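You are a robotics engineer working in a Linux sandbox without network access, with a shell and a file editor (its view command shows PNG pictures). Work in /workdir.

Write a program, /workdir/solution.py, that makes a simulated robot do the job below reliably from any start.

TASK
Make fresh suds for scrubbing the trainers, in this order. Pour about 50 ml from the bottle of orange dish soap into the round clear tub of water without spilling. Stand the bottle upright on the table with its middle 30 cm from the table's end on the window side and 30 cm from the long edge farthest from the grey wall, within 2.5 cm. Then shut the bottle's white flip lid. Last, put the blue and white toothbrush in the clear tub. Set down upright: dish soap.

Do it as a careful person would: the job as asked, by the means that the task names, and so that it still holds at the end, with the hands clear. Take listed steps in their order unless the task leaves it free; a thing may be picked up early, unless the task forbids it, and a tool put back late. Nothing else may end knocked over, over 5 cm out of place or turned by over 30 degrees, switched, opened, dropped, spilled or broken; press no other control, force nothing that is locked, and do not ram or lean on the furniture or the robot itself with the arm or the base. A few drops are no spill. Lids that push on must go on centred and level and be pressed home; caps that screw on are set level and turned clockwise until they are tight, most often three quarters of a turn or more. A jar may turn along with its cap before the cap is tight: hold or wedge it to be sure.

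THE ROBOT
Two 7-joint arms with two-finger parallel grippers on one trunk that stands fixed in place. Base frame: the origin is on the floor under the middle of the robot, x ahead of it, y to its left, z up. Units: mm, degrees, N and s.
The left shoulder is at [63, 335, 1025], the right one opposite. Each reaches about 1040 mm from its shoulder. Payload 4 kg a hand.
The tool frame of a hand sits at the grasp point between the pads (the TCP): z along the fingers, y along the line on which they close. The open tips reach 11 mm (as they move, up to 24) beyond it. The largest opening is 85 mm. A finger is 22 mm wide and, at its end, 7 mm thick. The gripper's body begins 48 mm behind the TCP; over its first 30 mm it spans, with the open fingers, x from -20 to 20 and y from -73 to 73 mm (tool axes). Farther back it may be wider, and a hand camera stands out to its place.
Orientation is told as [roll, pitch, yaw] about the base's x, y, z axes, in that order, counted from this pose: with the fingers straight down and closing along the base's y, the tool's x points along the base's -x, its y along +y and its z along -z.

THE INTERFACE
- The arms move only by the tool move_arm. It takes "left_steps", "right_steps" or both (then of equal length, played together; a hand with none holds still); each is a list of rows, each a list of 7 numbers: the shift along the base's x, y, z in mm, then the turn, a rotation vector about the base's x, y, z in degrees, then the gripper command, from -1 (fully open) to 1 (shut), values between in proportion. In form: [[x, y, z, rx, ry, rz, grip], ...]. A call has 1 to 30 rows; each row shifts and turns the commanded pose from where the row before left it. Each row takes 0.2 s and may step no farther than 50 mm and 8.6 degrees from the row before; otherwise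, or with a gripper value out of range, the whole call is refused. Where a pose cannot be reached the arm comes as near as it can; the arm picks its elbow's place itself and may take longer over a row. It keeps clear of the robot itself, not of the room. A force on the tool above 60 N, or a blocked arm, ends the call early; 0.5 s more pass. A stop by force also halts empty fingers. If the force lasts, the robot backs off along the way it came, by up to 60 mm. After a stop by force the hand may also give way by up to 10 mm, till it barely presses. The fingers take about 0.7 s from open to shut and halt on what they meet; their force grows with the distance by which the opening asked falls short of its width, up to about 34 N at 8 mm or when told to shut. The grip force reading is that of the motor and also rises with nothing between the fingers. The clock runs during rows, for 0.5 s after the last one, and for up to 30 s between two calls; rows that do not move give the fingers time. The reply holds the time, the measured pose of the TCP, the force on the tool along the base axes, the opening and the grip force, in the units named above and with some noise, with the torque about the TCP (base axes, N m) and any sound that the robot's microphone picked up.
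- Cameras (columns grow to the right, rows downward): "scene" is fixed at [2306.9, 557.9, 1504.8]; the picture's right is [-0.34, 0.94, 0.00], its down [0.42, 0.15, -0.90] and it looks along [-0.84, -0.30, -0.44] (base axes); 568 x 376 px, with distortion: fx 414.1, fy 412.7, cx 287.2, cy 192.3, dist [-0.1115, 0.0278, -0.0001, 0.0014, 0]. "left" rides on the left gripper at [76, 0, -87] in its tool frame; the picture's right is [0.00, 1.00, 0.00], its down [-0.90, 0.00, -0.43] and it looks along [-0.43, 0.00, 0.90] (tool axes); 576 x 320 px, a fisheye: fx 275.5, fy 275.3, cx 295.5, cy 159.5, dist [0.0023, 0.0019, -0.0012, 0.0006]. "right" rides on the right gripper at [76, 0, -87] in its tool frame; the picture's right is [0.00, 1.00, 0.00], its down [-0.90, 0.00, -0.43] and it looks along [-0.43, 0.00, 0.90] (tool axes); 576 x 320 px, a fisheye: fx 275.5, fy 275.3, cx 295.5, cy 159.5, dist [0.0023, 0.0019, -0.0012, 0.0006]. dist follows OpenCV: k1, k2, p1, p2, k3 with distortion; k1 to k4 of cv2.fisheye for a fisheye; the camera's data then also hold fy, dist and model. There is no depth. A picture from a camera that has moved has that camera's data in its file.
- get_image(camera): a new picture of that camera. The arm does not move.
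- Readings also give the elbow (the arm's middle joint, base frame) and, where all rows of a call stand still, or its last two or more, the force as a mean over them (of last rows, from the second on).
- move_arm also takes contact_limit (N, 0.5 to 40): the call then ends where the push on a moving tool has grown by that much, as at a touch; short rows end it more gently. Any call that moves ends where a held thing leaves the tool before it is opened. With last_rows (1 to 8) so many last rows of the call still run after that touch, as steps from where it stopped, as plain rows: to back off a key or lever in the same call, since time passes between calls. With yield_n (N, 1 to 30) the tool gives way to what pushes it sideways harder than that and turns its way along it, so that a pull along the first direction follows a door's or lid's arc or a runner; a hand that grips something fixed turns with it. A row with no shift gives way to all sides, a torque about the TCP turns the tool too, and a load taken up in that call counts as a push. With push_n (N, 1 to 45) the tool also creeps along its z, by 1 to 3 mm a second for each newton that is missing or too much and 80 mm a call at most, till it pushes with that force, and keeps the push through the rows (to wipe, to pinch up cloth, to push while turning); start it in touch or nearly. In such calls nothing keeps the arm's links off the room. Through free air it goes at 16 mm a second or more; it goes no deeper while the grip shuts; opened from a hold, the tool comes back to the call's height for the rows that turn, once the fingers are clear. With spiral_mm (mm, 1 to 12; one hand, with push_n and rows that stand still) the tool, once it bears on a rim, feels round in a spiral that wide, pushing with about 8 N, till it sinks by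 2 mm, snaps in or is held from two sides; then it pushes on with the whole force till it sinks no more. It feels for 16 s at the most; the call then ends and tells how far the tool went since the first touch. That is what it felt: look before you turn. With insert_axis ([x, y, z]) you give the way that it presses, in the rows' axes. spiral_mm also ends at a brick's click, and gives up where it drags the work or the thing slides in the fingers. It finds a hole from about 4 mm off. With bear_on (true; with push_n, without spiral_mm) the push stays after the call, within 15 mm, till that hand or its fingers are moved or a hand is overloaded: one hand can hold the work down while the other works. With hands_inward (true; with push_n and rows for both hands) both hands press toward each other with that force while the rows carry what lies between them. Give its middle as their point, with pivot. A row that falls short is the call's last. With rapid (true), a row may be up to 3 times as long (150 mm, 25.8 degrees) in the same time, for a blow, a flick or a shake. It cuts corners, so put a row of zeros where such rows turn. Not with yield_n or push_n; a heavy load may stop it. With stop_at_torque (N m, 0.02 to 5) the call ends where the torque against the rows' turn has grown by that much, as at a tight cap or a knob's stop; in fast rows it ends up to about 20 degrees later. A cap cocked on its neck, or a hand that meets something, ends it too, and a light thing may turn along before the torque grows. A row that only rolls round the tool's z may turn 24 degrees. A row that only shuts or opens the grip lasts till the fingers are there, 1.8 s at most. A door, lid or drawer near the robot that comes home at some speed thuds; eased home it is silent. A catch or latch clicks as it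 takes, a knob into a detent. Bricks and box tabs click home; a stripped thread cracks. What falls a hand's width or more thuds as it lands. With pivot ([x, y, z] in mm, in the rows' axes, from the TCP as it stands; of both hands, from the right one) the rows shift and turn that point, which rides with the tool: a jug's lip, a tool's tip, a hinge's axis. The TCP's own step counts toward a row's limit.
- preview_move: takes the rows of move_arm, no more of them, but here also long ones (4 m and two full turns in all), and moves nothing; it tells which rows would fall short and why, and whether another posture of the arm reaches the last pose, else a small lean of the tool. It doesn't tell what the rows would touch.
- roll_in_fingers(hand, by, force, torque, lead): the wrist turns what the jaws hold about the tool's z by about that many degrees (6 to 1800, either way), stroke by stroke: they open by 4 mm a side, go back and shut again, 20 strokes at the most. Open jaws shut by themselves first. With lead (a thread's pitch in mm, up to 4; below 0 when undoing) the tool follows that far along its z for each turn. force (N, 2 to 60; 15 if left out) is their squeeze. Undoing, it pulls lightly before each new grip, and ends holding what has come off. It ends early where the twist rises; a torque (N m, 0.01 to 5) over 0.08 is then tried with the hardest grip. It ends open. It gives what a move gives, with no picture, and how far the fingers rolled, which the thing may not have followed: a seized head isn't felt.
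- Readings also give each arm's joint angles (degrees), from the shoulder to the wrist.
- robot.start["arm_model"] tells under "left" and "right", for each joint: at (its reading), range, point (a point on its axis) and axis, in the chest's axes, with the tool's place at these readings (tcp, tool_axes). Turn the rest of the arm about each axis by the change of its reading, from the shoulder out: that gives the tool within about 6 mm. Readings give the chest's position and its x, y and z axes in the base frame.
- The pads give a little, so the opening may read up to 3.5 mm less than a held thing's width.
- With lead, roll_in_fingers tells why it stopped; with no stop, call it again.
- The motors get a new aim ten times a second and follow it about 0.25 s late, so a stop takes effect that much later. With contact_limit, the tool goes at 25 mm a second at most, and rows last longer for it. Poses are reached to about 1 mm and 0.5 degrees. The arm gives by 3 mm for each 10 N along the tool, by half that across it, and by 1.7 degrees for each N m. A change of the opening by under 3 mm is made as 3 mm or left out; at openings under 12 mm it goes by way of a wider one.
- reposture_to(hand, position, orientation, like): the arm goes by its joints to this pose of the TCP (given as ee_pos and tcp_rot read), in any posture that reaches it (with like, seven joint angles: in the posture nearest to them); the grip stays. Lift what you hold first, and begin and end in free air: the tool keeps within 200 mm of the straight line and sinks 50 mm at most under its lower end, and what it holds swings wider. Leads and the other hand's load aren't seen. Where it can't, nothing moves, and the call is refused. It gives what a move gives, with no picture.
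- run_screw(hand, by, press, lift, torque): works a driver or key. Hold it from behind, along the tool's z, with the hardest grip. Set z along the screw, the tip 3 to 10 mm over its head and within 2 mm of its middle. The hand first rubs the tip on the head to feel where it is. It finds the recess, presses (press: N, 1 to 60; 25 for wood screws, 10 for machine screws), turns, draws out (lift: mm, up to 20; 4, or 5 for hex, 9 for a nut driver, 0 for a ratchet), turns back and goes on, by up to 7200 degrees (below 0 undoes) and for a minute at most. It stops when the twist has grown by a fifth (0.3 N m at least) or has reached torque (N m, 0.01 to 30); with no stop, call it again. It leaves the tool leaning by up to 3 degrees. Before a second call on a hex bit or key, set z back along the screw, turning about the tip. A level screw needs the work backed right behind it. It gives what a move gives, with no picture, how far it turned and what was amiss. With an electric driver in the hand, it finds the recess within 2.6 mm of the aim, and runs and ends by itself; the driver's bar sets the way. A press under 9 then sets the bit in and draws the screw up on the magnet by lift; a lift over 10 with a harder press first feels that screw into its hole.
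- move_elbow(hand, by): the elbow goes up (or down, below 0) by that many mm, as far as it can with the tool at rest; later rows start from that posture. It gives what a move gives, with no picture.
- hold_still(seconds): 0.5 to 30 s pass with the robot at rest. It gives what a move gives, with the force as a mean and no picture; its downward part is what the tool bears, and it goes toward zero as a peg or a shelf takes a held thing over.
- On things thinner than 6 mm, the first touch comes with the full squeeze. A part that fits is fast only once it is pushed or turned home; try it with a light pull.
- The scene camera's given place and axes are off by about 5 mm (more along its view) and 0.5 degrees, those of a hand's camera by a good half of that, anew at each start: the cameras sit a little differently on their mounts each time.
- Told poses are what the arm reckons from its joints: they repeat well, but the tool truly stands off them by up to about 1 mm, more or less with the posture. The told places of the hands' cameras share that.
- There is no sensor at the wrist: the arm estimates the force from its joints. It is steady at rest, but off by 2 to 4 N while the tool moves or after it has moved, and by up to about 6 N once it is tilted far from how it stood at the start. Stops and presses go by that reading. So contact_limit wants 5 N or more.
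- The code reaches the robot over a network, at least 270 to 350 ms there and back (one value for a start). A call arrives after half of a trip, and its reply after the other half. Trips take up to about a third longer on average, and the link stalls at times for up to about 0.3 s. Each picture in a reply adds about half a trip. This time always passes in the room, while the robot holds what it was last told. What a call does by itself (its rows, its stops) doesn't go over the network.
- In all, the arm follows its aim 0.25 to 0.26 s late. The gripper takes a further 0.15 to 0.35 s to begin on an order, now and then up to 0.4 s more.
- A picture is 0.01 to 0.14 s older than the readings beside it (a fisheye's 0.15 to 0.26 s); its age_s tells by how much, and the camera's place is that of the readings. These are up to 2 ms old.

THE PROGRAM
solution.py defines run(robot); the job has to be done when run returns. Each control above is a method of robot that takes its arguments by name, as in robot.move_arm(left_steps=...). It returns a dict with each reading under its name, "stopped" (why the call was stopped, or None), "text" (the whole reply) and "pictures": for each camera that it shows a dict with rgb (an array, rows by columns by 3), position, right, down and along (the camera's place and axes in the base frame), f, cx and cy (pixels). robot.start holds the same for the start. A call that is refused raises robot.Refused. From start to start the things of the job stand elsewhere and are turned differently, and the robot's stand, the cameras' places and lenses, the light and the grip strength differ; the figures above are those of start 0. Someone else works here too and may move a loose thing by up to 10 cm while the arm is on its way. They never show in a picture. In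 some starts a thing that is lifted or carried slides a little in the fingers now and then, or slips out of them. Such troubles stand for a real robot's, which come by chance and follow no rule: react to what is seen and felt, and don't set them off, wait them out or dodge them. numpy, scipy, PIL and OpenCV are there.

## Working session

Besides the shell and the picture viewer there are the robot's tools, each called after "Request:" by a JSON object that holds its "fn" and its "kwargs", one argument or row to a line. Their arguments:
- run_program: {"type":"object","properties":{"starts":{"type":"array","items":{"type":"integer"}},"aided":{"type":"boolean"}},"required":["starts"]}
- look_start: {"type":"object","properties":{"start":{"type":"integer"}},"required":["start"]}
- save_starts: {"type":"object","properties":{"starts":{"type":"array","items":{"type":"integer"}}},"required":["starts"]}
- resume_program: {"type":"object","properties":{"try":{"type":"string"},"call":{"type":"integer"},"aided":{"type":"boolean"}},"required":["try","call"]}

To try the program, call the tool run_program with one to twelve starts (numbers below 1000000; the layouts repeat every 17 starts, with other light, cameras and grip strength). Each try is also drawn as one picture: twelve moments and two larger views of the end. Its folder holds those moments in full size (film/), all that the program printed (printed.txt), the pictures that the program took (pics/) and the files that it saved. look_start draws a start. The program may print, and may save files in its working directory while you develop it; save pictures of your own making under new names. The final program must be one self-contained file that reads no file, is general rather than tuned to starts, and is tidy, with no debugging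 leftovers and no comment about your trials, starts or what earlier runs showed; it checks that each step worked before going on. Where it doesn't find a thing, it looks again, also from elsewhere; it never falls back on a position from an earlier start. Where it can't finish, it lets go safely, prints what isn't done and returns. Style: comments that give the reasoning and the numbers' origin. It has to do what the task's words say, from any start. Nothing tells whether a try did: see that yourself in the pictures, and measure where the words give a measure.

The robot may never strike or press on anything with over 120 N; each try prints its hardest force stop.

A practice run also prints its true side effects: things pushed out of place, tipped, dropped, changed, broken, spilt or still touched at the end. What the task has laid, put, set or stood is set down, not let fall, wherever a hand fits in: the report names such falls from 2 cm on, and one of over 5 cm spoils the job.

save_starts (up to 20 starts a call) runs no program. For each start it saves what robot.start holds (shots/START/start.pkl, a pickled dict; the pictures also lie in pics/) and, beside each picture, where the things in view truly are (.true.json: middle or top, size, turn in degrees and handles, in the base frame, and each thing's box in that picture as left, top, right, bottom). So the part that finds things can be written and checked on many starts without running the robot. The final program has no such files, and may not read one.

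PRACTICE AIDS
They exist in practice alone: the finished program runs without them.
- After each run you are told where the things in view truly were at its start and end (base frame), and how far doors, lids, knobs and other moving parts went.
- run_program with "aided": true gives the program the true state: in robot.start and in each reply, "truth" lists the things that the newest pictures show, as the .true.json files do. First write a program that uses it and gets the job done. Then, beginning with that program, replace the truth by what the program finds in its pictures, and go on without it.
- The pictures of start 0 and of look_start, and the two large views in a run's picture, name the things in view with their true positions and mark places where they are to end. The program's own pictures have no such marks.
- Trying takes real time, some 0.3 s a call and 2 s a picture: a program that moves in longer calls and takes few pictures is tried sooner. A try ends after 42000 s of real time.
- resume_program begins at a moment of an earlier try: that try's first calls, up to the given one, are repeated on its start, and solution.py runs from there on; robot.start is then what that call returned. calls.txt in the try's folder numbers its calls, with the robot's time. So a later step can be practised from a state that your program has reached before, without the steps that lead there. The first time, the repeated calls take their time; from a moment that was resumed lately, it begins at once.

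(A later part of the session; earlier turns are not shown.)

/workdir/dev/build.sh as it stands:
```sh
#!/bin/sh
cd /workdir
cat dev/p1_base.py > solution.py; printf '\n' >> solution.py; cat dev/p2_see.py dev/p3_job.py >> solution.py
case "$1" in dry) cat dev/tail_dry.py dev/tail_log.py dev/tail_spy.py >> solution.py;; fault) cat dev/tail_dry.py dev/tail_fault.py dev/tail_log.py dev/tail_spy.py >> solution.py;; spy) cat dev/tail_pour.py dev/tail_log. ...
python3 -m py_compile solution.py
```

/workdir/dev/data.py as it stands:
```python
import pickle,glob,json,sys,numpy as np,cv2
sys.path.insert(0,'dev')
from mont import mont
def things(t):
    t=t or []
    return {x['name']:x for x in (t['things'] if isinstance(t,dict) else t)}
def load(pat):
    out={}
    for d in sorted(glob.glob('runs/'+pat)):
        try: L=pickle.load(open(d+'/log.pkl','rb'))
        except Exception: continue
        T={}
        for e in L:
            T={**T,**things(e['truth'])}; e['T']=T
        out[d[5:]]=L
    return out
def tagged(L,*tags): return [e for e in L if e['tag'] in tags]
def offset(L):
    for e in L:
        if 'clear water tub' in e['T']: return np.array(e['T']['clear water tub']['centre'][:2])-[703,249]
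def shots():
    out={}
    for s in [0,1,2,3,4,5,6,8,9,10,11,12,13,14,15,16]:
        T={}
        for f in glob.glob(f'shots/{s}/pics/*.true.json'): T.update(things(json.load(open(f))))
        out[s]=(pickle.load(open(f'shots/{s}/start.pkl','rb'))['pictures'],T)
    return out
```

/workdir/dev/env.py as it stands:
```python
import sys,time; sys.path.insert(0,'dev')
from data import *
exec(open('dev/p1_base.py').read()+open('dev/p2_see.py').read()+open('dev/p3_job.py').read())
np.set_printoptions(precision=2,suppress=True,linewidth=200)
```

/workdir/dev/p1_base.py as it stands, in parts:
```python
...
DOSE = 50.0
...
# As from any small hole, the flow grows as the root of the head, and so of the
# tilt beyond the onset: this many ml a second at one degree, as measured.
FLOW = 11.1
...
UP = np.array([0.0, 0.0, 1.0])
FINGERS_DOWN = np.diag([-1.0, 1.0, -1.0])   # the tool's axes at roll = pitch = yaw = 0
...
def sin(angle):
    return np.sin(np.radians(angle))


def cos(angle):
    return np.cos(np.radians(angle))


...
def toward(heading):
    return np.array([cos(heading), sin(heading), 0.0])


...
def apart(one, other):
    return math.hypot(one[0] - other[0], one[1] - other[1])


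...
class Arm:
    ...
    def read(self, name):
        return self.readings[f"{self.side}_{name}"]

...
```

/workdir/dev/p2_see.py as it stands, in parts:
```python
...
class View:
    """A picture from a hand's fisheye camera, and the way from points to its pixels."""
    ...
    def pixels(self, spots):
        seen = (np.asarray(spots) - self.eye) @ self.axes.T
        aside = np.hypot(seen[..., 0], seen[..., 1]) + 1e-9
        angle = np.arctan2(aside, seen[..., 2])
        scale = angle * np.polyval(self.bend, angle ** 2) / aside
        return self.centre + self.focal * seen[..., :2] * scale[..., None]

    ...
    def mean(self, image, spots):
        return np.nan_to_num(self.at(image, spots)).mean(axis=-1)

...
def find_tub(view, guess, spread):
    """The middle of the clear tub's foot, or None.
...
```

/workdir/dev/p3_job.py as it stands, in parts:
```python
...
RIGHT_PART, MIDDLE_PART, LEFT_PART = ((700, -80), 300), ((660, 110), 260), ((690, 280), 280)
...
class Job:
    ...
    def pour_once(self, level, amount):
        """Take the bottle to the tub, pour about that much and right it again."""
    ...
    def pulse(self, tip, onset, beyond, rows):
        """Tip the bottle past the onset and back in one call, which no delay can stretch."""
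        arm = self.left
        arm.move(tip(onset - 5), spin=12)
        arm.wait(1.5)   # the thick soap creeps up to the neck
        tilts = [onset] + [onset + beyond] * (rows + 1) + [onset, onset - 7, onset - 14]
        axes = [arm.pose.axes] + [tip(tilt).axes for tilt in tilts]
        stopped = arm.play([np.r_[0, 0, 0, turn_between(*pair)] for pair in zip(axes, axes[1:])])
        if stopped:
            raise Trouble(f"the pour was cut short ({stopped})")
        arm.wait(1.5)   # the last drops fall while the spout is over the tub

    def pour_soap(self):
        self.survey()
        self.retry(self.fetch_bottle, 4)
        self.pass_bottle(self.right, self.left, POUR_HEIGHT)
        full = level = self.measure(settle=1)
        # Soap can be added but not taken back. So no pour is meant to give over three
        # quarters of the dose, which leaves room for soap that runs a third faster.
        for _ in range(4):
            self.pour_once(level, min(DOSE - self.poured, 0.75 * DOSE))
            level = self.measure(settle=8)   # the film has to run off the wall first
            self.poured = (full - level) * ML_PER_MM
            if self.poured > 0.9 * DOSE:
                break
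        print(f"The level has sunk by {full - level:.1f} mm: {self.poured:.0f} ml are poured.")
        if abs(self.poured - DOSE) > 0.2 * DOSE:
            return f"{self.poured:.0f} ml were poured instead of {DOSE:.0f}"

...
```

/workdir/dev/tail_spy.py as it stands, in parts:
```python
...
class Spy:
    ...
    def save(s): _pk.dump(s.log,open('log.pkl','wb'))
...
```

```bash
cd /workdir && cat > dev/t12.py <<'E'
exec(open('dev/env.py').read())
for name,L in load('015*').items():
    for i,e in enumerate(L):
        T=things(e['truth'])
        if 'dish soap bottle' not in T: continue
        b=T['dish soap bottle']
        if b.get('tilt',0)<30: continue
        s=e['state']; R=Rotation.from_euler('xyz',s['left_tcp_rot'],degrees=True).as_matrix()@FINGERS_DOWN
        at=np.array(s['left_ee_pos']); c=(np.array(b['centre'])-at)@R
        lid=T.get('dish soap flip lid'); pv=(np.array(lid['pivot'])-at)@R if lid else None
        ax=R@np.array([cos(10),0,-sin(10)])
        print(name,i,e['tag'][-14:],'true',b['tilt'],'told %.1f'%np.degrees(np.arccos(ax[2])),'centre',c.round(1),'pivot',None if pv is None else pv.round(1),'axis',None if lid is None else (np.array(lid['axis'])@R).round(2),'w',s['left_width'],s['left_gripper_force'])
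E
python3 dev/t12.py
```

```text
015_start0 11 ub/search/look true 70 told 69.9 centre [24.9 -1.6  0.3] pivot [151.3  -0.5  -3.4] axis [ 0.   -1.   -0.01] w 54.0 33.6
015_start0 12 afterpulse true 79 told 78.6 centre [25.4 -1.2  0.4] pivot [151.4  -0.6  -3.9] axis [ 0.   -1.   -0.01] w 54.0 33.5
015_start0 16 ub/search/look true 70 told 69.8 centre [25.5 -1.2  0.4] pivot [151.   -0.6  -3.7] axis [ 0.01 -1.   -0.01] w 54.0 33.3
015_start0 17 afterpulse true 80 told 79.6 centre [24.7 -2.   0.7] pivot [151.6  -1.3  -3.6] axis [-0.   -1.   -0.01] w 54.0 33.0
015_start18 11 ub/search/look true 70 told 69.7 centre [27.2  1.2  3.5] pivot [153.2   2.4  -0.1] axis [ 0.01 -1.    0.05] w 54.3 21.9
015_start18 12 afterpulse true 77 told 76.6 centre [27.7  1.1  3.1] pivot [153.2   1.8  -0.4] axis [ 0.   -1.    0.04] w 54.3 21.5
015_start18 16 ub/search/look true 70 told 70.0 centre [27.1  0.6  3. ] pivot [153.8   2.2  -0.4] axis [ 0.01 -1.    0.04] w 54.3 21.6
015_start18 17 afterpulse true 78 told 77.9 centre [27.3  1.   4. ] pivot [153.3   1.1   0.3] axis [ 0.01 -1.    0.04] w 54.3 21.7
015_start3 11 ub/search/look true 70 told 69.8 centre [14.6 -0.9  0.1] pivot [140.3  -1.8 -11.7] axis [-0. -1. -0.] w 54.1 25.1
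015_start3 12 afterpulse true 75 told 75.5 centre [14.3 -1.5 -0.5] pivot [139.9  -1.1 -12.5] axis [-0. -1. -0.] w 54.1 25.1
015_start3 16 ub/search/look true 70 told 70.1 centre [ 4.4 -1.7 -0.4] pivot [129.   -1.5 -23. ] axis [-0.   -1.   -0.01] w 54.1 24.2
015_start3 17 afterpulse true 77 told 76.9 centre [ 4.1 -1.3 -0.7] pivot [128.1  -1.7 -23.1] axis [-0. -1. -0.] w 54.1 24.3
015_start31 11 ub/search/look true 69 told 70.1 centre [22.2 -1.  -3.5] pivot [148.9  -2.4  -7.2] axis [-0.01 -1.    0.02] w 54.1 37.8
015_start31 12 afterpulse true 76 told 76.3 centre [22.7 -0.6 -3.4] pivot [148.5  -2.1  -7.4] axis [-0.01 -1.    0.01] w 54.1 37.6
015_start31 16 ub/search/look true 69 told 69.8 centre [22.5 -0.5 -3.1] pivot [148.8  -1.4  -6.7] axis [-0.   -1.    0.01] w 54.1 37.3
015_start31 17 afterpulse true 77 told 77.4 centre [23.2 -0.5 -3.8] pivot [148.8  -1.4  -6.7] axis [-0.01 -1.    0.01] w 54.1 37.0
015_start33 11 ub/search/look true 70 told 70.0 centre [21.5  0.9  1.6] pivot [147.1   0.3  -4.1] axis [-0. -1. -0.] w 54.0 24.3
015_start33 12 afterpulse true 78 told 78.5 centre [21.3  0.5  1.8] pivot [147.5   0.5  -4.7] axis [-0.01 -1.   -0.  ] w 54.0 24.7
015_start9 11 ub/search/look true 70 told 70.0 centre [20.9 -0.   1.3] pivot [146.9  -0.5  -5.7] axis [ 0.   -1.    0.01] w 54.0 28.5
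015_start9 12 afterpulse true 77 told 77.3 centre [20.9  0.2  1.2] pivot [147.   -0.4  -5.5] axis [ 0.01 -0.99  0.01] w 54.0 27.6
015_start9 16 ub/search/look true 70 told 70.0 centre [4.8 0.  0.4] pivot [130.3   0.1 -16.2] axis [-0.   -1.   -0.01] w 54.0 27.8
015_start9 17 afterpulse true 78 told 78.2 centre [4.8 0.5 0.5] pivot [129.9   0.2 -16.5] axis [ 0.   -1.   -0.01] w 54.0 27.8
```

```bash
cd /workdir && python3 - <<'E'
import numpy as np
rng=np.random.default_rng(0)
def sim(aimf,stop,n=4,sig=0.26):
    R=[];N=[]
    for _ in range(40000):
        p=0; e0=rng.normal(0,.8); m=0
        for k in range(n):
            p+=aimf(50-m)*np.exp(rng.normal(-.02,sig)); m=p+e0+rng.normal(0,.8)
            if m>stop: break
        R.append(p);N.append(k+1)
    R=np.array(R);N=np.array(N)
    return 'mean %.1f  >5:%.3f >7.5:%.3f >10:%.4f  pulses %s'%(R.mean(),*(np.mean(abs(R-50)>t) for t in(5,7.5,10)),np.bincount(N)[1:]/len(N))
print('now',sim(lambda r:min(r,37.5),45))
for f,o,stop in ((1.5,5,46),(1.6,5,46),(1.6,5,45),(1.6,7,46),(1.75,7.5,46),(1.75,7.5,45),(1.8,5,46),(2,10,46),(2,10,45)):
    print(f,o,stop,sim(lambda r:min(r,(r+o)/f),stop))
E
```

```text
now mean 51.3  >5:0.195 >7.5:0.099 >10:0.0589  pulses [2.21075e-01 6.99600e-01 7.90000e-02 3.25000e-04]
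1.5 5 46 mean 50.7  >5:0.110 >7.5:0.053 >10:0.0321  pulses [0.1724   0.576025 0.24465  0.006925]
1.6 5 46 mean 50.2  >5:0.079 >7.5:0.033 >10:0.0181  pulses [0.118125 0.51245  0.352975 0.01645 ]
1.6 5 45 mean 49.7  >5:0.107 >7.5:0.032 >10:0.0175  pulses [0.13545  0.566775 0.28915  0.008625]
1.6 7 46 mean 50.7  >5:0.109 >7.5:0.051 >10:0.0289  pulses [0.14385  0.591425 0.25815  0.006575]
1.75 7.5 46 mean 50.2  >5:0.075 >7.5:0.027 >10:0.0135  pulses [0.086075 0.509925 0.3851   0.0189  ]
1.75 7.5 45 mean 49.8  >5:0.105 >7.5:0.029 >10:0.0132  pulses [0.098875 0.559025 0.33265  0.00945 ]
1.8 5 46 mean 49.5  >5:0.043 >7.5:0.011 >10:0.0052  pulses [0.051675 0.3411   0.524675 0.08255 ]
2 10 46 mean 50.0  >5:0.057 >7.5:0.017 >10:0.0070  pulses [0.0448   0.413525 0.50075  0.040925]
2 10 45 mean 49.6  >5:0.087 >7.5:0.017 >10:0.0063  pulses [0.05445  0.466725 0.45485  0.023975]
```

```bash
cd /workdir && python3 - <<'E'
p='dev/p3_job.py'; s=open(p).read()
for a,b in [
("""        # Soap can be added but not taken back. So no pour is meant to give over three
        # quarters of the dose, which leaves room for soap that runs a third faster.
        for _ in range(4):
            self.pour_once(level, min(DOSE - self.poured, 0.75 * DOSE))
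""","""        # Soap can be added but not taken back, and a timed pour is good only to a half
        # either way. So each is kept so small that 1.7 times as much is still a tenth
        # over the dose at most. The level reads to about 2 ml; twice that is near enough.
        for _ in range(4):
            missing = DOSE - self.poured
            self.pour_once(level, min(missing, (missing + 0.1 * DOSE) / 1.7))
"""),
("            if self.poured > 0.9 * DOSE:\n","            if self.poured > DOSE - 4:\n"),
('"""Tip the bottle past the onset and back in one call, which no delay can stretch."""','"""Tip the bottle past the onset and back in one call, out of the network\'s reach."""'),
("this many ml a second at one degree, as measured.","this many ml a second at one degree, on average."),
]:
    if a not in s and 'as measured' in a:
        q='dev/p1_base.py'; t=open(q).read(); assert a in t; open(q,'w').write(t.replace(a,"this many ml a second at one degree (a measured mean).")); continue
    assert s.count(a)==1,a
    s=s.replace(a,b)
open(p,'w').write(s)
E
sh dev/build.sh && cp solution.py dev/final_v2.py && diff dev/final_v1.py solution.py; awk 'length>100' solution.py
python3 - <<'E'
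from PIL import Image
import glob
ims=[]
for d in sorted(glob.glob('/workdir/runs/018*')):
    f=sorted(glob.glob(d+'/pics/*_left.png'))[-1]; ims.append(Image.open(f).convert('RGB').crop((130,20,450,260)))
M=Image.new('RGB',(320*4,240*2))
for i,m in enumerate(ims): M.paste(m,(320*(i%4),240*(i//4)))
M.save('/workdir/dev/m.jpg',quality=90)
E
```

```text
48c48
< # tilt beyond the onset: this many ml a second at one degree, as measured.
---
> # tilt beyond the onset: this many ml a second at one degree (a measured mean).
1015c1015
<         """Tip the bottle past the onset and back in one call, which no delay can stretch."""
---
>         """Tip the bottle past the onset and back in one call, out of the network's reach."""
1031,1032c1031,1033
<         # Soap can be added but not taken back. So no pour is meant to give over three
<         # quarters of the dose, which leaves room for soap that runs a third faster.
---
>         # Soap can be added but not taken back, and a timed pour is good only to a half
>         # either way. So each is kept so small that 1.7 times as much is still a tenth
>         # over the dose at most. The level reads to about 2 ml; twice that is near enough.
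1034c1035,1036
<             self.pour_once(level, min(DOSE - self.poured, 0.75 * DOSE))
---
>             missing = DOSE - self.poured
>             self.pour_once(level, min(missing, (missing + 0.1 * DOSE) / 1.7))
1037c1039
<             if self.poured > 0.9 * DOSE:
---
>             if self.poured > DOSE - 4:
```

View /workdir/dev/m.jpg

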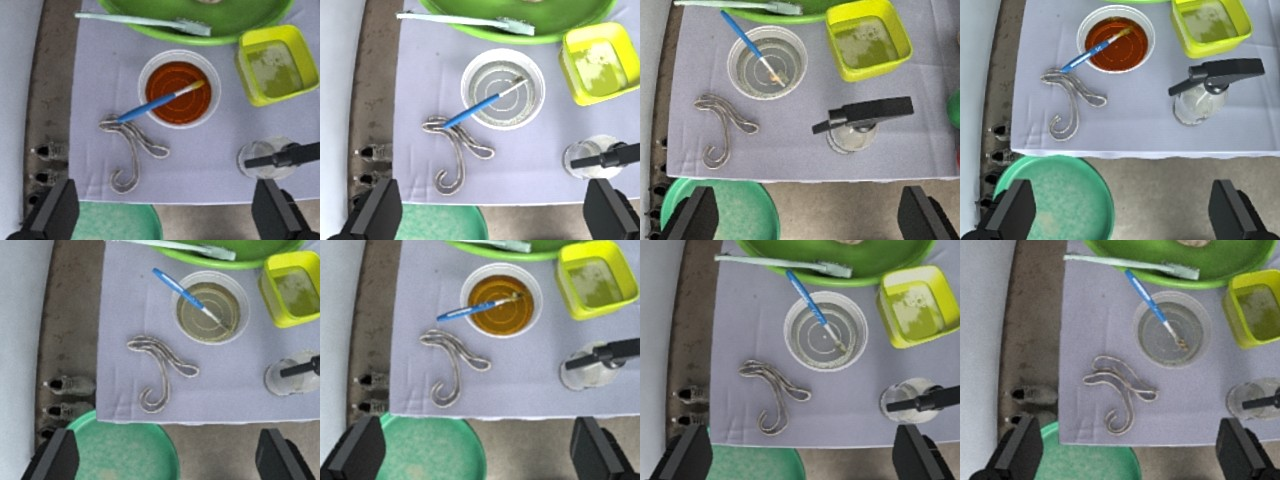

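```bash
cd /workdir && cat > dev/t13.py <<'E'
exec(open('dev/env.py').read())
from PIL import Image
def pic(f):
    d=json.load(open(f)); d['rgb']=np.array(Image.open(f[:-5]+'.png').convert('RGB')); return d
rows=[]
for s in sys.argv[2:]:
    d=f'runs/{sys.argv[1]}_start{s}'; row=[]
    L=[pic(f) for f in sorted(glob.glob(d+'/pics/*_left.json'))[1:]]
    tub=find_tub(View(L[0]),*LEFT_PART)
    R=[pic(f) for f in sorted(glob.glob(d+'/pics/*_right.json'))]
    R=[p for p in R if abs(p['position'][2]-1170)<6 and apart(p['position'],tub-300*toward(65))<25]
    for p in [L[0],L[2],R[0],R[1] if len(R)>3 else R[0],R[-2]]:
        x,y=View(p).pixels(tub+UP*30).astype(int)
        row.append(cv2.resize(np.pad(p['rgb'],((60,60),(60,60),(0,0)))[y+10:y+110,x+10:x+110],(280,280),interpolation=cv2.INTER_CUBIC))
    rows.append(np.hstack(row))
cv2.imwrite('dev/m.jpg',np.vstack(rows)[...,::-1])
E
python3 dev/t13.py 018 102 103 108
```

```text
(no output)
```

View /workdir/dev/m.jpg

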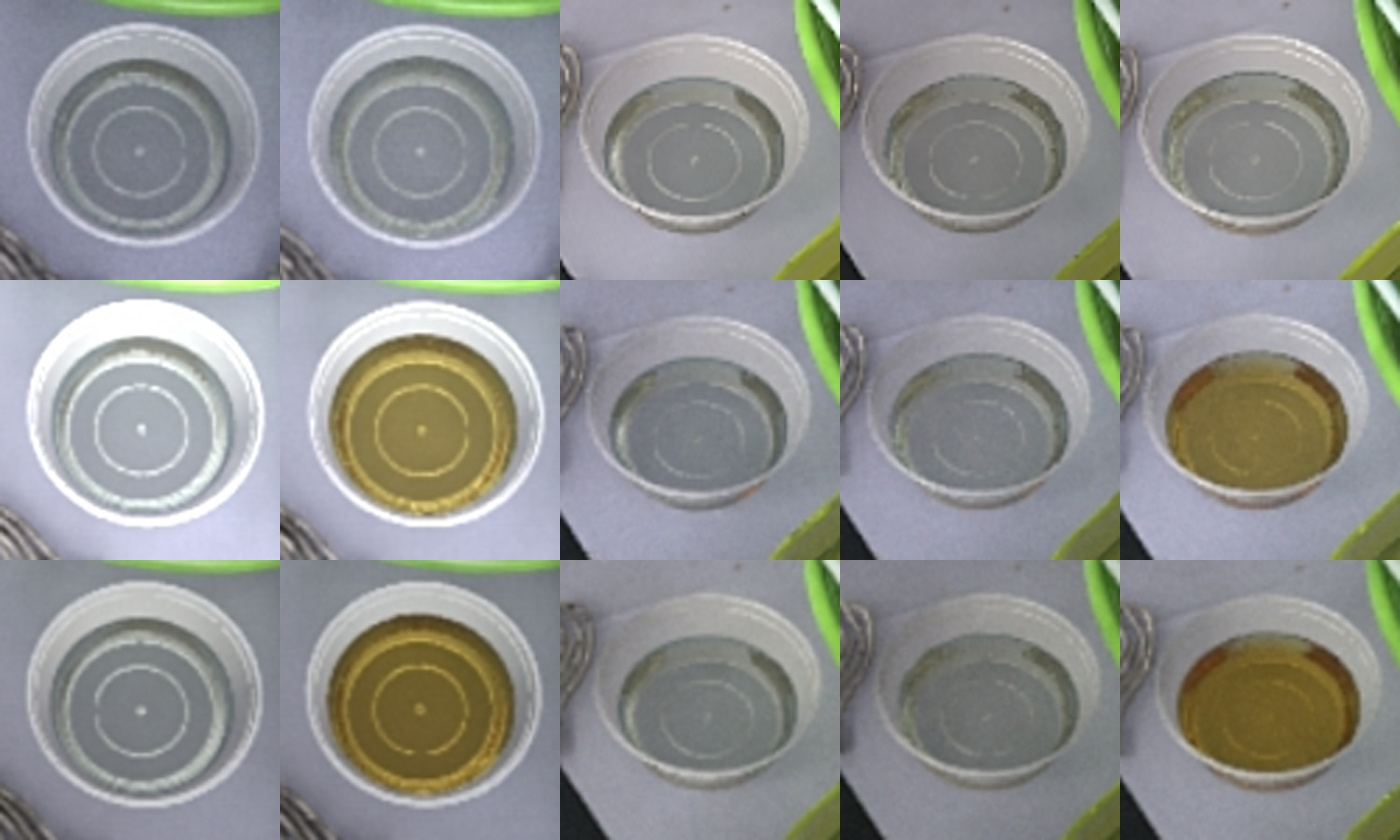

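Request:
{"fn": "run_program", "kwargs": {
  "starts": [111,112,113,114,115,116,117,118,119,120,121,122],
  "aided": false
}}

```text
start 111: the program ran to its end; ended at 357 s after 134 calls; force stops 0; side effects: none; picture: runs/019_start111/film.png
truly, at the start (base frame, mm): dish soap bottle middle [599.0, 72.0, 843.0], turned -72.0 degrees; clear water tub middle [703.0, 349.0, 748.0], turned 180.0 degrees; dish soap flip lid middle [606.0, 51.0, 987.0], turned to 88.0 degrees (shut 0.0, open 150.0); blue toothbrush middle [546.0, 356.0, 728.0], turned 127.0 degrees; water sprayer trigger middle [569.0, 248.0, 908.0], turned to -0.0 degrees (shut 0.0, open 24.0); clear water sprayer middle [576.0, 208.0, 837.0], turned -80.0 degrees; red brush pot middle [532.0, -68.0, 763.0], turned 180.0 degrees
truly, at the end (base frame, mm): dish soap bottle middle [796.0, -93.0, 843.0], turned -135.0 degrees; clear water tub middle [700.0, 347.0, 748.0], turned 179.0 degrees; shoe washing table top [997.0, 85.0, 720.0], turned 180.0 degrees; dish soap flip lid middle [796.0, -93.0, 973.0], turned to -0.0 degrees (shut 0.0, open 150.0); blue toothbrush middle [673.0, 330.0, 768.0], turned 30.0 degrees; water sprayer trigger middle [569.0, 248.0, 908.0], turned to -0.0 degrees (shut 0.0, open 24.0); clear water sprayer middle [576.0, 208.0, 837.0], turned -80.0 degrees; green brush pot middle [632.0, -50.0, 763.0], turned 180.0 degrees; red brush pot middle [532.0, -68.0, 763.0], turned 180.0 degrees; beige shoelace middle [604.0, 439.0, 723.0]; beige shoelace middle [598.0, 444.0, 722.0]; yellow soap tub middle [751.0, 169.0, 764.0], turned -163.0 degrees
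truly, parts that move: dish soap flip lid turns from 0 (shut) to 150 (open) degrees: 88 at the start, -0 to 88.4 on the way, -0 at the end; water sprayer trigger turns from 0 (shut) to 24 (open) degrees: -0 at the start, -0 to -0 on the way, -0 at the end; white right trainer tongue turns from 0 (shut) to 150 (open) degrees: 150 at the start, 150 to 150 on the way, 150 at the end
The level has sunk by 15.7 mm: 52 ml are poured.
Done: pouring the soap.
Done: standing the bottle.
Done: shutting the lid.
Done: putting the toothbrush in the tub.

start 112: the program ran to its end; ended at 341 s after 130 calls; force stops 0; side effects: none; picture: runs/019_start112/film.png
truly, at the start (base frame, mm): dish soap bottle middle [783.0, -76.0, 843.0], turned -72.0 degrees; clear water tub middle [753.0, 249.0, 748.0], turned 180.0 degrees; dish soap flip lid middle [790.0, -97.0, 987.0], turned to 88.0 degrees (shut 0.0, open 150.0); blue toothbrush middle [626.0, 210.0, 728.0], turned -52.0 degrees; water sprayer trigger middle [619.0, 148.0, 908.0], turned to -0.0 degrees (shut 0.0, open 24.0); red brush pot middle [582.0, -168.0, 763.0], turned 180.0 degrees; clear water sprayer middle [626.0, 108.0, 837.0], turned -80.0 degrees
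truly, at the end (base frame, mm): dish soap bottle middle [839.0, -200.0, 843.0], turned -134.0 degrees; clear water tub middle [755.0, 249.0, 748.0], turned -180.0 degrees; shoe washing table top [1047.0, -15.0, 720.0], turned 180.0 degrees; dish soap flip lid middle [839.0, -200.0, 973.0], turned to -0.0 degrees (shut 0.0, open 150.0); blue toothbrush middle [776.0, 275.0, 765.0], turned -129.0 degrees; water sprayer trigger middle [619.0, 148.0, 908.0], turned to -0.0 degrees (shut 0.0, open 24.0); clear water sprayer middle [626.0, 108.0, 837.0], turned -80.0 degrees; red brush pot middle [582.0, -168.0, 763.0], turned 180.0 degrees; green brush pot middle [682.0, -150.0, 763.0], turned 180.0 degrees; beige shoelace middle [654.0, 339.0, 723.0]; beige shoelace middle [648.0, 344.0, 722.0]
truly, parts that move: dish soap flip lid turns from 0 (shut) to 150 (open) degrees: 88 at the start, -0 to 88 on the way, -0 at the end; water sprayer trigger turns from 0 (shut) to 24 (open) degrees: -0 at the start, -0 to -0 on the way, -0 at the end; white right trainer tongue turns from 0 (shut) to 150 (open) degrees: 150 at the start, 150 to 150 on the way, 150 at the end
Once more: the right hand ended 1 mm off its aim (stopped in row 7 (right hand): the held thing left the tool; the commanded pose is now the measured one).
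The level has sunk by 14.4 mm: 47 ml are poured.
Done: pouring the soap.
Done: standing the bottle.
Done: shutting the lid.
Done: putting the toothbrush in the tub.

start 113: the program ran to its end; ended at 280 s after 109 calls; force stops 0; side effects: none; picture: runs/019_start113/film.png
truly, at the start (base frame, mm): dish soap bottle middle [599.0, -19.0, 843.0], turned -72.0 degrees; clear water tub middle [703.0, 249.0, 748.0], turned 180.0 degrees; shoe washing table top [997.0, -15.0, 720.0], turned 180.0 degrees; dish soap flip lid middle [606.0, -40.0, 987.0], turned to 88.0 degrees (shut 0.0, open 150.0); blue toothbrush middle [576.0, 210.0, 728.0], turned -52.0 degrees; water sprayer trigger middle [569.0, 148.0, 908.0], turned to -0.0 degrees (shut 0.0, open 24.0); clear water sprayer middle [576.0, 108.0, 837.0], turned -80.0 degrees; red brush pot middle [532.0, -168.0, 763.0], turned 180.0 degrees
truly, at the end (base frame, mm): dish soap bottle middle [797.0, -194.0, 843.0], turned -135.0 degrees; clear water tub middle [700.0, 254.0, 748.0], turned -180.0 degrees; shoe washing table top [997.0, -15.0, 720.0], turned 180.0 degrees; dish soap flip lid middle [797.0, -194.0, 973.0], turned to -0.0 degrees (shut 0.0, open 150.0); blue toothbrush middle [678.0, 277.0, 770.0], turned -37.0 degrees; water sprayer trigger middle [569.0, 148.0, 908.0], turned to -0.0 degrees (shut 0.0, open 24.0); clear water sprayer middle [576.0, 108.0, 837.0], turned -80.0 degrees; green brush pot middle [632.0, -150.0, 763.0], turned 180.0 degrees; red brush pot middle [532.0, -168.0, 763.0], turned 180.0 degrees; beige shoelace middle [604.0, 339.0, 723.0]; beige shoelace middle [598.0, 344.0, 722.0]
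truly, parts that move: dish soap flip lid turns from 0 (shut) to 150 (open) degrees: 88 at the start, -0 to 88.2 on the way, -0 at the end; water sprayer trigger turns from 0 (shut) to 24 (open) degrees: -0 at the start, -0 to -0 on the way, -0 at the end; white right trainer tongue turns from 0 (shut) to 150 (open) degrees: 150 at the start, 150 to 150 on the way, 150 at the end
The level has sunk by 15.7 mm: 52 ml are poured.
Done: pouring the soap.
Done: standing the bottle.
Done: shutting the lid.
Done: putting the toothbrush in the tub.

start 114: the program ran to its end; ended at 277 s after 108 calls; force stops 0; side effects: none; picture: runs/019_start114/film.png
truly, at the start (base frame, mm): dish soap bottle middle [610.0, -117.0, 843.0], turned -72.0 degrees; clear water tub middle [703.0, 149.0, 748.0], turned -180.0 degrees; dish soap flip lid middle [617.0, -138.0, 987.0], turned to 88.0 degrees (shut 0.0, open 150.0); blue toothbrush middle [567.0, 343.0, 728.0], turned 13.0 degrees; water sprayer trigger middle [569.0, 48.0, 908.0], turned to -0.0 degrees (shut 0.0, open 24.0); clear water sprayer middle [576.0, 8.0, 837.0], turned -80.0 degrees; red brush pot middle [532.0, -268.0, 763.0], turned -180.0 degrees; green brush pot middle [632.0, -250.0, 763.0], turned -180.0 degrees; beige shoelace middle [598.0, 245.0, 722.0]; beige shoelace middle [604.0, 239.0, 723.0]
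truly, at the end (base frame, mm): dish soap bottle middle [793.0, -298.0, 843.0], turned -136.0 degrees; clear water tub middle [707.0, 151.0, 748.0], turned -179.0 degrees; shoe washing table top [997.0, -115.0, 720.0], turned -180.0 degrees; dish soap flip lid middle [793.0, -298.0, 973.0], turned to -0.0 degrees (shut 0.0, open 150.0); blue toothbrush middle [734.0, 171.0, 766.0], turned -144.0 degrees; water sprayer trigger middle [569.0, 48.0, 908.0], turned to -0.0 degrees (shut 0.0, open 24.0); clear water sprayer middle [576.0, 8.0, 837.0], turned -80.0 degrees; red brush pot middle [532.0, -268.0, 763.0], turned -180.0 degrees; green brush pot middle [632.0, -250.0, 763.0], turned -180.0 degrees; beige shoelace middle [598.0, 245.0, 722.0]; beige shoelace middle [604.0, 239.0, 723.0]
truly, parts that move: dish soap flip lid turns from 0 (shut) to 150 (open) degrees: 88 at the start, -0 to 88.3 on the way, -0 at the end; water sprayer trigger turns from 0 (shut) to 24 (open) degrees: -0 at the start, -0 to -0 on the way, -0 at the end; white right trainer tongue turns from 0 (shut) to 150 (open) degrees: 150 at the start, 150 to 150 on the way, 150 at the end
The level has sunk by 14.8 mm: 49 ml are poured.
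Done: pouring the soap.
Done: standing the bottle.
Done: shutting the lid.
Done: putting the toothbrush in the tub.

start 115: the program ran to its end; ended at 314 s after 121 calls; force stops 0; side effects: none; picture: runs/019_start115/film.png
truly, at the start (base frame, mm): dish soap bottle middle [792.0, -135.0, 843.0], turned -72.0 degrees; clear water tub middle [703.0, 249.0, 748.0], turned 180.0 degrees; shoe washing table top [997.0, -15.0, 720.0], turned 180.0 degrees; dish soap flip lid middle [799.0, -156.0, 987.0], turned to 88.0 degrees (shut 0.0, open 150.0); blue toothbrush middle [597.0, 418.0, 728.0], turned 29.0 degrees; water sprayer trigger middle [569.0, 148.0, 908.0], turned to -0.0 degrees (shut 0.0, open 24.0); clear water sprayer middle [576.0, 108.0, 837.0], turned -80.0 degrees
truly, at the end (base frame, mm): dish soap bottle middle [797.0, -197.0, 843.0], turned -135.0 degrees; clear water tub middle [703.0, 249.0, 748.0], turned 180.0 degrees; shoe washing table top [997.0, -15.0, 720.0], turned 180.0 degrees; dish soap flip lid middle [797.0, -197.0, 973.0], turned to -0.0 degrees (shut 0.0, open 150.0); blue toothbrush middle [695.0, 280.0, 769.0], turned -78.0 degrees; water sprayer trigger middle [569.0, 148.0, 908.0], turned to -0.0 degrees (shut 0.0, open 24.0); clear water sprayer middle [576.0, 108.0, 837.0], turned -80.0 degrees; red brush pot middle [532.0, -168.0, 763.0], turned 180.0 degrees; green brush pot middle [632.0, -150.0, 763.0], turned 180.0 degrees; beige shoelace middle [603.0, 334.0, 723.0]; beige shoelace middle [599.0, 340.0, 722.0]
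truly, parts that move: dish soap flip lid turns from 0 (shut) to 150 (open) degrees: 88 at the start, -0 to 88.3 on the way, -0 at the end; water sprayer trigger turns from 0 (shut) to 24 (open) degrees: -0 at the start, -0 to -0 on the way, -0 at the end; white left trainer tongue turns from 0 (shut) to 150 (open) degrees: 45.8 at the start, 45.8 to 45.8 on the way, 45.8 at the end; white right trainer tongue turns from 0 (shut) to 150 (open) degrees: 150 at the start, 150 to 150 on the way, 150 at the end
The level has sunk by 15.6 mm: 51 ml are poured.
Done: pouring the soap.
Done: standing the bottle.
Done: shutting the lid.
Done: putting the toothbrush in the tub.

start 116: the program ran to its end; ended at 357 s after 136 calls; force stops 0; side effects: none; picture: runs/019_start116/film.png
truly, at the start (base frame, mm): dish soap bottle middle [705.0, -79.0, 843.0], turned -72.0 degrees; clear water tub middle [803.0, 199.0, 748.0], turned 180.0 degrees; shoe washing table top [1097.0, -65.0, 720.0], turned 180.0 degrees; dish soap flip lid middle [712.0, -100.0, 987.0], turned to 88.0 degrees (shut 0.0, open 150.0); blue toothbrush middle [667.0, 226.0, 730.0], turned 88.0 degrees; water sprayer trigger middle [669.0, 98.0, 908.0], turned to -0.0 degrees (shut 0.0, open 24.0); clear water sprayer middle [676.0, 58.0, 837.0], turned -80.0 degrees; red brush pot middle [632.0, -218.0, 763.0], turned 180.0 degrees
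truly, at the end (base frame, mm): dish soap bottle middle [892.0, -247.0, 843.0], turned -135.0 degrees; clear water tub middle [803.0, 199.0, 748.0], turned 180.0 degrees; shoe washing table top [1097.0, -65.0, 720.0], turned 180.0 degrees; dish soap flip lid middle [892.0, -247.0, 973.0], turned to -0.0 degrees (shut 0.0, open 150.0); blue toothbrush middle [821.0, 226.0, 769.0], turned -132.0 degrees; water sprayer trigger middle [669.0, 98.0, 908.0], turned to -0.0 degrees (shut 0.0, open 24.0); clear water sprayer middle [676.0, 58.0, 837.0], turned -80.0 degrees; red brush pot middle [632.0, -218.0, 763.0], turned 180.0 degrees; green brush pot middle [732.0, -200.0, 763.0], turned 180.0 degrees; beige shoelace middle [701.0, 287.0, 723.0]; beige shoelace middle [699.0, 294.0, 722.0]
truly, parts that move: dish soap flip lid turns from 0 (shut) to 150 (open) degrees: 88 at the start, -0 to 88.5 on the way, -0 at the end; water sprayer trigger turns from 0 (shut) to 24 (open) degrees: -0 at the start, -0 to -0 on the way, -0 at the end; white right trainer tongue turns from 0 (shut) to 150 (open) degrees: 150 at the start, 150 to 150 on the way, 150 at the end
The level has sunk by 14.6 mm: 48 ml are poured.
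Done: pouring the soap.
Done: standing the bottle.
Done: shutting the lid.
Done: putting the toothbrush in the tub.

start 117: the program ran to its end; ended at 279 s after 109 calls; force stops 0; side effects: none; picture: runs/019_start117/film.png
truly, at the start (base frame, mm): dish soap bottle middle [793.0, -130.0, 843.0], turned -72.0 degrees; clear water tub middle [753.0, 199.0, 748.0], turned -180.0 degrees; shoe washing table top [1047.0, -65.0, 720.0], turned -180.0 degrees; dish soap flip lid middle [800.0, -151.0, 987.0], turned to 88.0 degrees (shut 0.0, open 150.0); blue toothbrush middle [591.0, 204.0, 728.0], turned -51.0 degrees; water sprayer trigger middle [619.0, 98.0, 908.0], turned to -0.0 degrees (shut 0.0, open 24.0); clear water sprayer middle [626.0, 58.0, 837.0], turned -80.0 degrees; red brush pot middle [582.0, -218.0, 763.0], turned -180.0 degrees
truly, at the end (base frame, mm): dish soap bottle middle [840.0, -251.0, 843.0], turned -135.0 degrees; clear water tub middle [751.0, 200.0, 748.0], turned -179.0 degrees; shoe washing table top [1047.0, -65.0, 720.0], turned -180.0 degrees; dish soap flip lid middle [840.0, -251.0, 973.0], turned to -0.0 degrees (shut 0.0, open 150.0); blue toothbrush middle [733.0, 226.0, 769.0], turned -50.0 degrees; water sprayer trigger middle [619.0, 98.0, 908.0], turned to -0.0 degrees (shut 0.0, open 24.0); clear water sprayer middle [626.0, 58.0, 837.0], turned -80.0 degrees; red brush pot middle [582.0, -218.0, 763.0], turned -180.0 degrees; green brush pot middle [682.0, -200.0, 763.0], turned -180.0 degrees; beige shoelace middle [648.0, 295.0, 722.0]; beige shoelace middle [654.0, 289.0, 723.0]
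truly, parts that move: dish soap flip lid turns from 0 (shut) to 150 (open) degrees: 88 at the start, -0 to 88.3 on the way, -0 at the end; water sprayer trigger turns from 0 (shut) to 24 (open) degrees: -0 at the start, -0 to -0 on the way, -0 at the end; white left trainer tongue turns from 0 (shut) to 150 (open) degrees: 45.8 at the start, 45.8 to 45.8 on the way, 45.8 at the end; white right trainer tongue turns from 0 (shut) to 150 (open) degrees: 150 at the start, 150 to 150 on the way, 150 at the end
The level has sunk by 15.1 mm: 49 ml are poured.
Done: pouring the soap.
Done: standing the bottle.
Done: shutting the lid.
Done: putting the toothbrush in the tub.

start 118: the program ran to its end; ended at 361 s after 134 calls; force stops 0; side effects: none; picture: runs/019_start118/film.png
truly, at the start (base frame, mm): dish soap bottle middle [661.0, -76.0, 843.0], turned -72.0 degrees; clear water tub middle [753.0, 199.0, 748.0], turned 180.0 degrees; shoe washing table top [1047.0, -65.0, 720.0], turned 180.0 degrees; dish soap flip lid middle [668.0, -97.0, 987.0], turned to 88.0 degrees (shut 0.0, open 150.0); blue toothbrush middle [608.0, 222.0, 730.0], turned -94.0 degrees; water sprayer trigger middle [619.0, 98.0, 908.0], turned to -0.0 degrees (shut 0.0, open 24.0); clear water sprayer middle [626.0, 58.0, 837.0], turned -80.0 degrees; red brush pot middle [582.0, -218.0, 763.0], turned 180.0 degrees; green brush pot middle [682.0, -200.0, 763.0], turned 180.0 degrees
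truly, at the end (base frame, mm): dish soap bottle middle [850.0, -244.0, 843.0], turned -135.0 degrees; clear water tub middle [756.0, 200.0, 748.0], turned 180.0 degrees; shoe washing table top [1047.0, -65.0, 720.0], turned 180.0 degrees; dish soap flip lid middle [850.0, -244.0, 973.0], turned to -0.0 degrees (shut 0.0, open 150.0); blue toothbrush middle [772.0, 233.0, 769.0], turned -137.0 degrees; water sprayer trigger middle [619.0, 98.0, 908.0], turned to -0.0 degrees (shut 0.0, open 24.0); clear water sprayer middle [626.0, 58.0, 837.0], turned -80.0 degrees; green brush pot middle [682.0, -200.0, 763.0], turned 180.0 degrees; red brush pot middle [582.0, -218.0, 763.0], turned 180.0 degrees; beige shoelace middle [649.0, 290.0, 723.0]; beige shoelace middle [647.0, 296.0, 722.0]
truly, parts that move: dish soap flip lid turns from 0 (shut) to 150 (open) degrees: 88 at the start, -0 to 88.4 on the way, -0 at the end; water sprayer trigger turns from 0 (shut) to 24 (open) degrees: -0 at the start, -0 to -0 on the way, -0 at the end; white right trainer tongue turns from 0 (shut) to 150 (open) degrees: 150 at the start, 150 to 150 on the way, 150 at the end
The level has sunk by 15.4 mm: 51 ml are poured.
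Done: pouring the soap.
Done: standing the bottle.
Done: shutting the lid.
Done: putting the toothbrush in the tub.

start 119: the program ran to its end; ended at 324 s after 122 calls; force stops 0; side effects: none; picture: runs/019_start119/film.png
truly, at the start (base frame, mm): dish soap bottle middle [612.0, -36.0, 843.0], turned -72.0 degrees; clear water tub middle [703.0, 249.0, 748.0], turned 180.0 degrees; shoe washing table top [997.0, -15.0, 720.0], turned 180.0 degrees; dish soap flip lid middle [619.0, -57.0, 987.0], turned to 88.0 degrees (shut 0.0, open 150.0); blue toothbrush middle [576.0, 210.0, 728.0], turned -52.0 degrees; water sprayer trigger middle [569.0, 148.0, 908.0], turned to -0.0 degrees (shut 0.0, open 24.0); red brush pot middle [532.0, -168.0, 763.0], turned 180.0 degrees; clear water sprayer middle [576.0, 108.0, 837.0], turned -80.0 degrees; green brush pot middle [632.0, -150.0, 763.0], turned 180.0 degrees
truly, at the end (base frame, mm): dish soap bottle middle [798.0, -197.0, 843.0], turned -136.0 degrees; clear water tub middle [700.0, 253.0, 748.0], turned -180.0 degrees; shoe washing table top [997.0, -15.0, 720.0], turned 180.0 degrees; dish soap flip lid middle [798.0, -197.0, 973.0], turned to -0.0 degrees (shut 0.0, open 150.0); blue toothbrush middle [672.0, 273.0, 766.0], turned -48.0 degrees; water sprayer trigger middle [569.0, 148.0, 908.0], turned to -0.0 degrees (shut 0.0, open 24.0); clear water sprayer middle [576.0, 108.0, 837.0], turned -80.0 degrees; green brush pot middle [632.0, -150.0, 763.0], turned 180.0 degrees; red brush pot middle [532.0, -168.0, 763.0], turned 180.0 degrees; beige shoelace middle [604.0, 339.0, 723.0]; beige shoelace middle [598.0, 344.0, 722.0]
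truly, parts that move: dish soap flip lid turns from 0 (shut) to 150 (open) degrees: 88 at the start, -0 to 88.4 on the way, -0 at the end; water sprayer trigger turns from 0 (shut) to 24 (open) degrees: -0 at the start, -0 to -0 on the way, -0 at the end; white right trainer tongue turns from 0 (shut) to 150 (open) degrees: 150 at the start, 150 to 150 on the way, 150 at the end
The level has sunk by 14.7 mm: 48 ml are poured.
Done: pouring the soap.
Done: standing the bottle.
Done: shutting the lid.
Done: putting the toothbrush in the tub.

start 120: the program ran to its end; ended at 265 s after 107 calls; force stops 0; side effects: none; picture: runs/019_start120/film.png
truly, at the start (base frame, mm): dish soap bottle middle [796.0, -109.0, 843.0], turned -72.0 degrees; clear water tub middle [703.0, 249.0, 748.0], turned 180.0 degrees; shoe washing table top [997.0, -15.0, 720.0], turned 180.0 degrees; dish soap flip lid middle [803.0, -130.0, 987.0], turned to 88.0 degrees (shut 0.0, open 150.0); blue toothbrush middle [504.0, 265.0, 728.0], turned -92.0 degrees; water sprayer trigger middle [569.0, 148.0, 908.0], turned to -0.0 degrees (shut 0.0, open 24.0); clear water sprayer middle [576.0, 108.0, 837.0], turned -80.0 degrees; red brush pot middle [532.0, -168.0, 763.0], turned 180.0 degrees; green brush pot middle [632.0, -150.0, 763.0], turned 180.0 degrees
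truly, at the end (base frame, mm): dish soap bottle middle [797.0, -196.0, 843.0], turned -135.0 degrees; clear water tub middle [697.0, 258.0, 748.0], turned -179.0 degrees; shoe washing table top [997.0, -15.0, 720.0], turned 180.0 degrees; dish soap flip lid middle [797.0, -196.0, 973.0], turned to -0.0 degrees (shut 0.0, open 150.0); blue toothbrush middle [663.0, 282.0, 775.0], turned -59.0 degrees; water sprayer trigger middle [569.0, 148.0, 908.0], turned to -0.0 degrees (shut 0.0, open 24.0); clear water sprayer middle [576.0, 108.0, 837.0], turned -80.0 degrees; red brush pot middle [532.0, -168.0, 763.0], turned 180.0 degrees; green brush pot middle [632.0, -150.0, 763.0], turned 180.0 degrees; beige shoelace middle [601.0, 339.0, 723.0]; beige shoelace middle [595.0, 344.0, 722.0]
truly, parts that move: dish soap flip lid turns from 0 (shut) to 150 (open) degrees: 88 at the start, -0 to 88.3 on the way, -0 at the end; water sprayer trigger turns from 0 (shut) to 24 (open) degrees: -0 at the start, -0 to -0 on the way, -0 at the end; white left trainer tongue turns from 0 (shut) to 150 (open) degrees: 45.8 at the start, 45.8 to 45.8 on the way, 45.8 at the end; white right trainer tongue turns from 0 (shut) to 150 (open) degrees: 150 at the start, 150 to 150 on the way, 150 at the end
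The level has sunk by 15.5 mm: 51 ml are poured.
Done: pouring the soap.
Done: standing the bottle.
Done: shutting the lid.
Done: putting the toothbrush in the tub.

start 121: the program ran to its end; ended at 366 s after 134 calls; force stops 0; side effects: none; picture: runs/019_start121/film.png
truly, at the start (base frame, mm): dish soap bottle middle [653.0, 90.0, 843.0], turned -72.0 degrees; clear water tub middle [753.0, 349.0, 748.0], turned 180.0 degrees; shoe washing table top [1047.0, 85.0, 720.0], turned 180.0 degrees; blue toothbrush middle [602.0, 368.0, 729.0], turned 111.0 degrees; red brush pot middle [582.0, -68.0, 763.0], turned 180.0 degrees; water sprayer trigger middle [619.0, 248.0, 908.0], turned to -0.0 degrees (shut 0.0, open 24.0); green brush pot middle [682.0, -50.0, 763.0], turned 180.0 degrees; clear water sprayer middle [626.0, 208.0, 837.0], turned -80.0 degrees
truly, at the end (base frame, mm): dish soap bottle middle [844.0, -98.0, 843.0], turned -135.0 degrees; clear water tub middle [753.0, 349.0, 748.0], turned -179.0 degrees; shoe washing table top [1047.0, 85.0, 720.0], turned 180.0 degrees; dish soap flip lid middle [844.0, -98.0, 973.0], turned to -0.0 degrees (shut 0.0, open 150.0); blue toothbrush middle [776.0, 373.0, 768.0], turned -130.0 degrees; water sprayer trigger middle [619.0, 248.0, 908.0], turned to -0.0 degrees (shut 0.0, open 24.0); clear water sprayer middle [626.0, 208.0, 837.0], turned -80.0 degrees; red brush pot middle [582.0, -68.0, 763.0], turned 180.0 degrees; green brush pot middle [682.0, -50.0, 763.0], turned 180.0 degrees; beige shoelace middle [654.0, 439.0, 723.0]; beige shoelace middle [649.0, 445.0, 722.0]
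truly, parts that move: water sprayer trigger turns from 0 (shut) to 24 (open) degrees: -0 at the start, -0 to -0 on the way, -0 at the end; dish soap flip lid turns from 0 (shut) to 150 (open) degrees: 88 at the start, -0 to 88.4 on the way, -0 at the end; white right trainer tongue turns from 0 (shut) to 150 (open) degrees: 150 at the start, 150 to 150 on the way, 150 at the end
The level has sunk by 14.3 mm: 47 ml are poured.
Done: pouring the soap.
Done: standing the bottle.
Done: shutting the lid.
Done: putting the toothbrush in the tub.

start 122: the program ran to its end; ended at 322 s after 123 calls; force stops 0; side effects: none; picture: runs/019_start122/film.png
truly, at the start (base frame, mm): dish soap bottle middle [633.0, 23.0, 843.0], turned -72.0 degrees; clear water tub middle [803.0, 299.0, 748.0], turned -180.0 degrees; shoe washing table top [1097.0, 35.0, 720.0], turned -180.0 degrees; dish soap flip lid middle [640.0, 2.0, 987.0], turned to 88.0 degrees (shut 0.0, open 150.0); blue toothbrush middle [656.0, 460.0, 728.0], turned 41.0 degrees; water sprayer trigger middle [669.0, 198.0, 908.0], turned to -0.0 degrees (shut 0.0, open 24.0); red brush pot middle [632.0, -118.0, 763.0], turned -180.0 degrees; clear water sprayer middle [676.0, 158.0, 837.0], turned -80.0 degrees
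truly, at the end (base frame, mm): dish soap bottle middle [896.0, -147.0, 843.0], turned -135.0 degrees; clear water tub middle [808.0, 301.0, 748.0], turned 180.0 degrees; shoe washing table top [1097.0, 35.0, 720.0], turned -180.0 degrees; dish soap flip lid middle [896.0, -147.0, 973.0], turned to -0.0 degrees (shut 0.0, open 150.0); blue toothbrush middle [840.0, 318.0, 773.0], turned -146.0 degrees; water sprayer trigger middle [669.0, 198.0, 908.0], turned to -0.0 degrees (shut 0.0, open 24.0); clear water sprayer middle [676.0, 158.0, 837.0], turned -80.0 degrees; red brush pot middle [632.0, -118.0, 763.0], turned -180.0 degrees; green brush pot middle [732.0, -100.0, 763.0], turned -180.0 degrees; beige shoelace middle [704.0, 389.0, 723.0]; beige shoelace middle [699.0, 394.0, 722.0]
truly, parts that move: dish soap flip lid turns from 0 (shut) to 150 (open) degrees: 88 at the start, -0 to 88.4 on the way, -0 at the end; water sprayer trigger turns from 0 (shut) to 24 (open) degrees: -0 at the start, -0 to -0 on the way, -0 at the end; white right trainer tongue turns from 0 (shut) to 150 (open) degrees: 150 at the start, 150 to 150 on the way, 150 at the end
The level has sunk by 14.9 mm: 49 ml are poured.
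Done: pouring the soap.
Done: standing the bottle.
Done: shutting the lid.
Done: putting the toothbrush in the tub.
```

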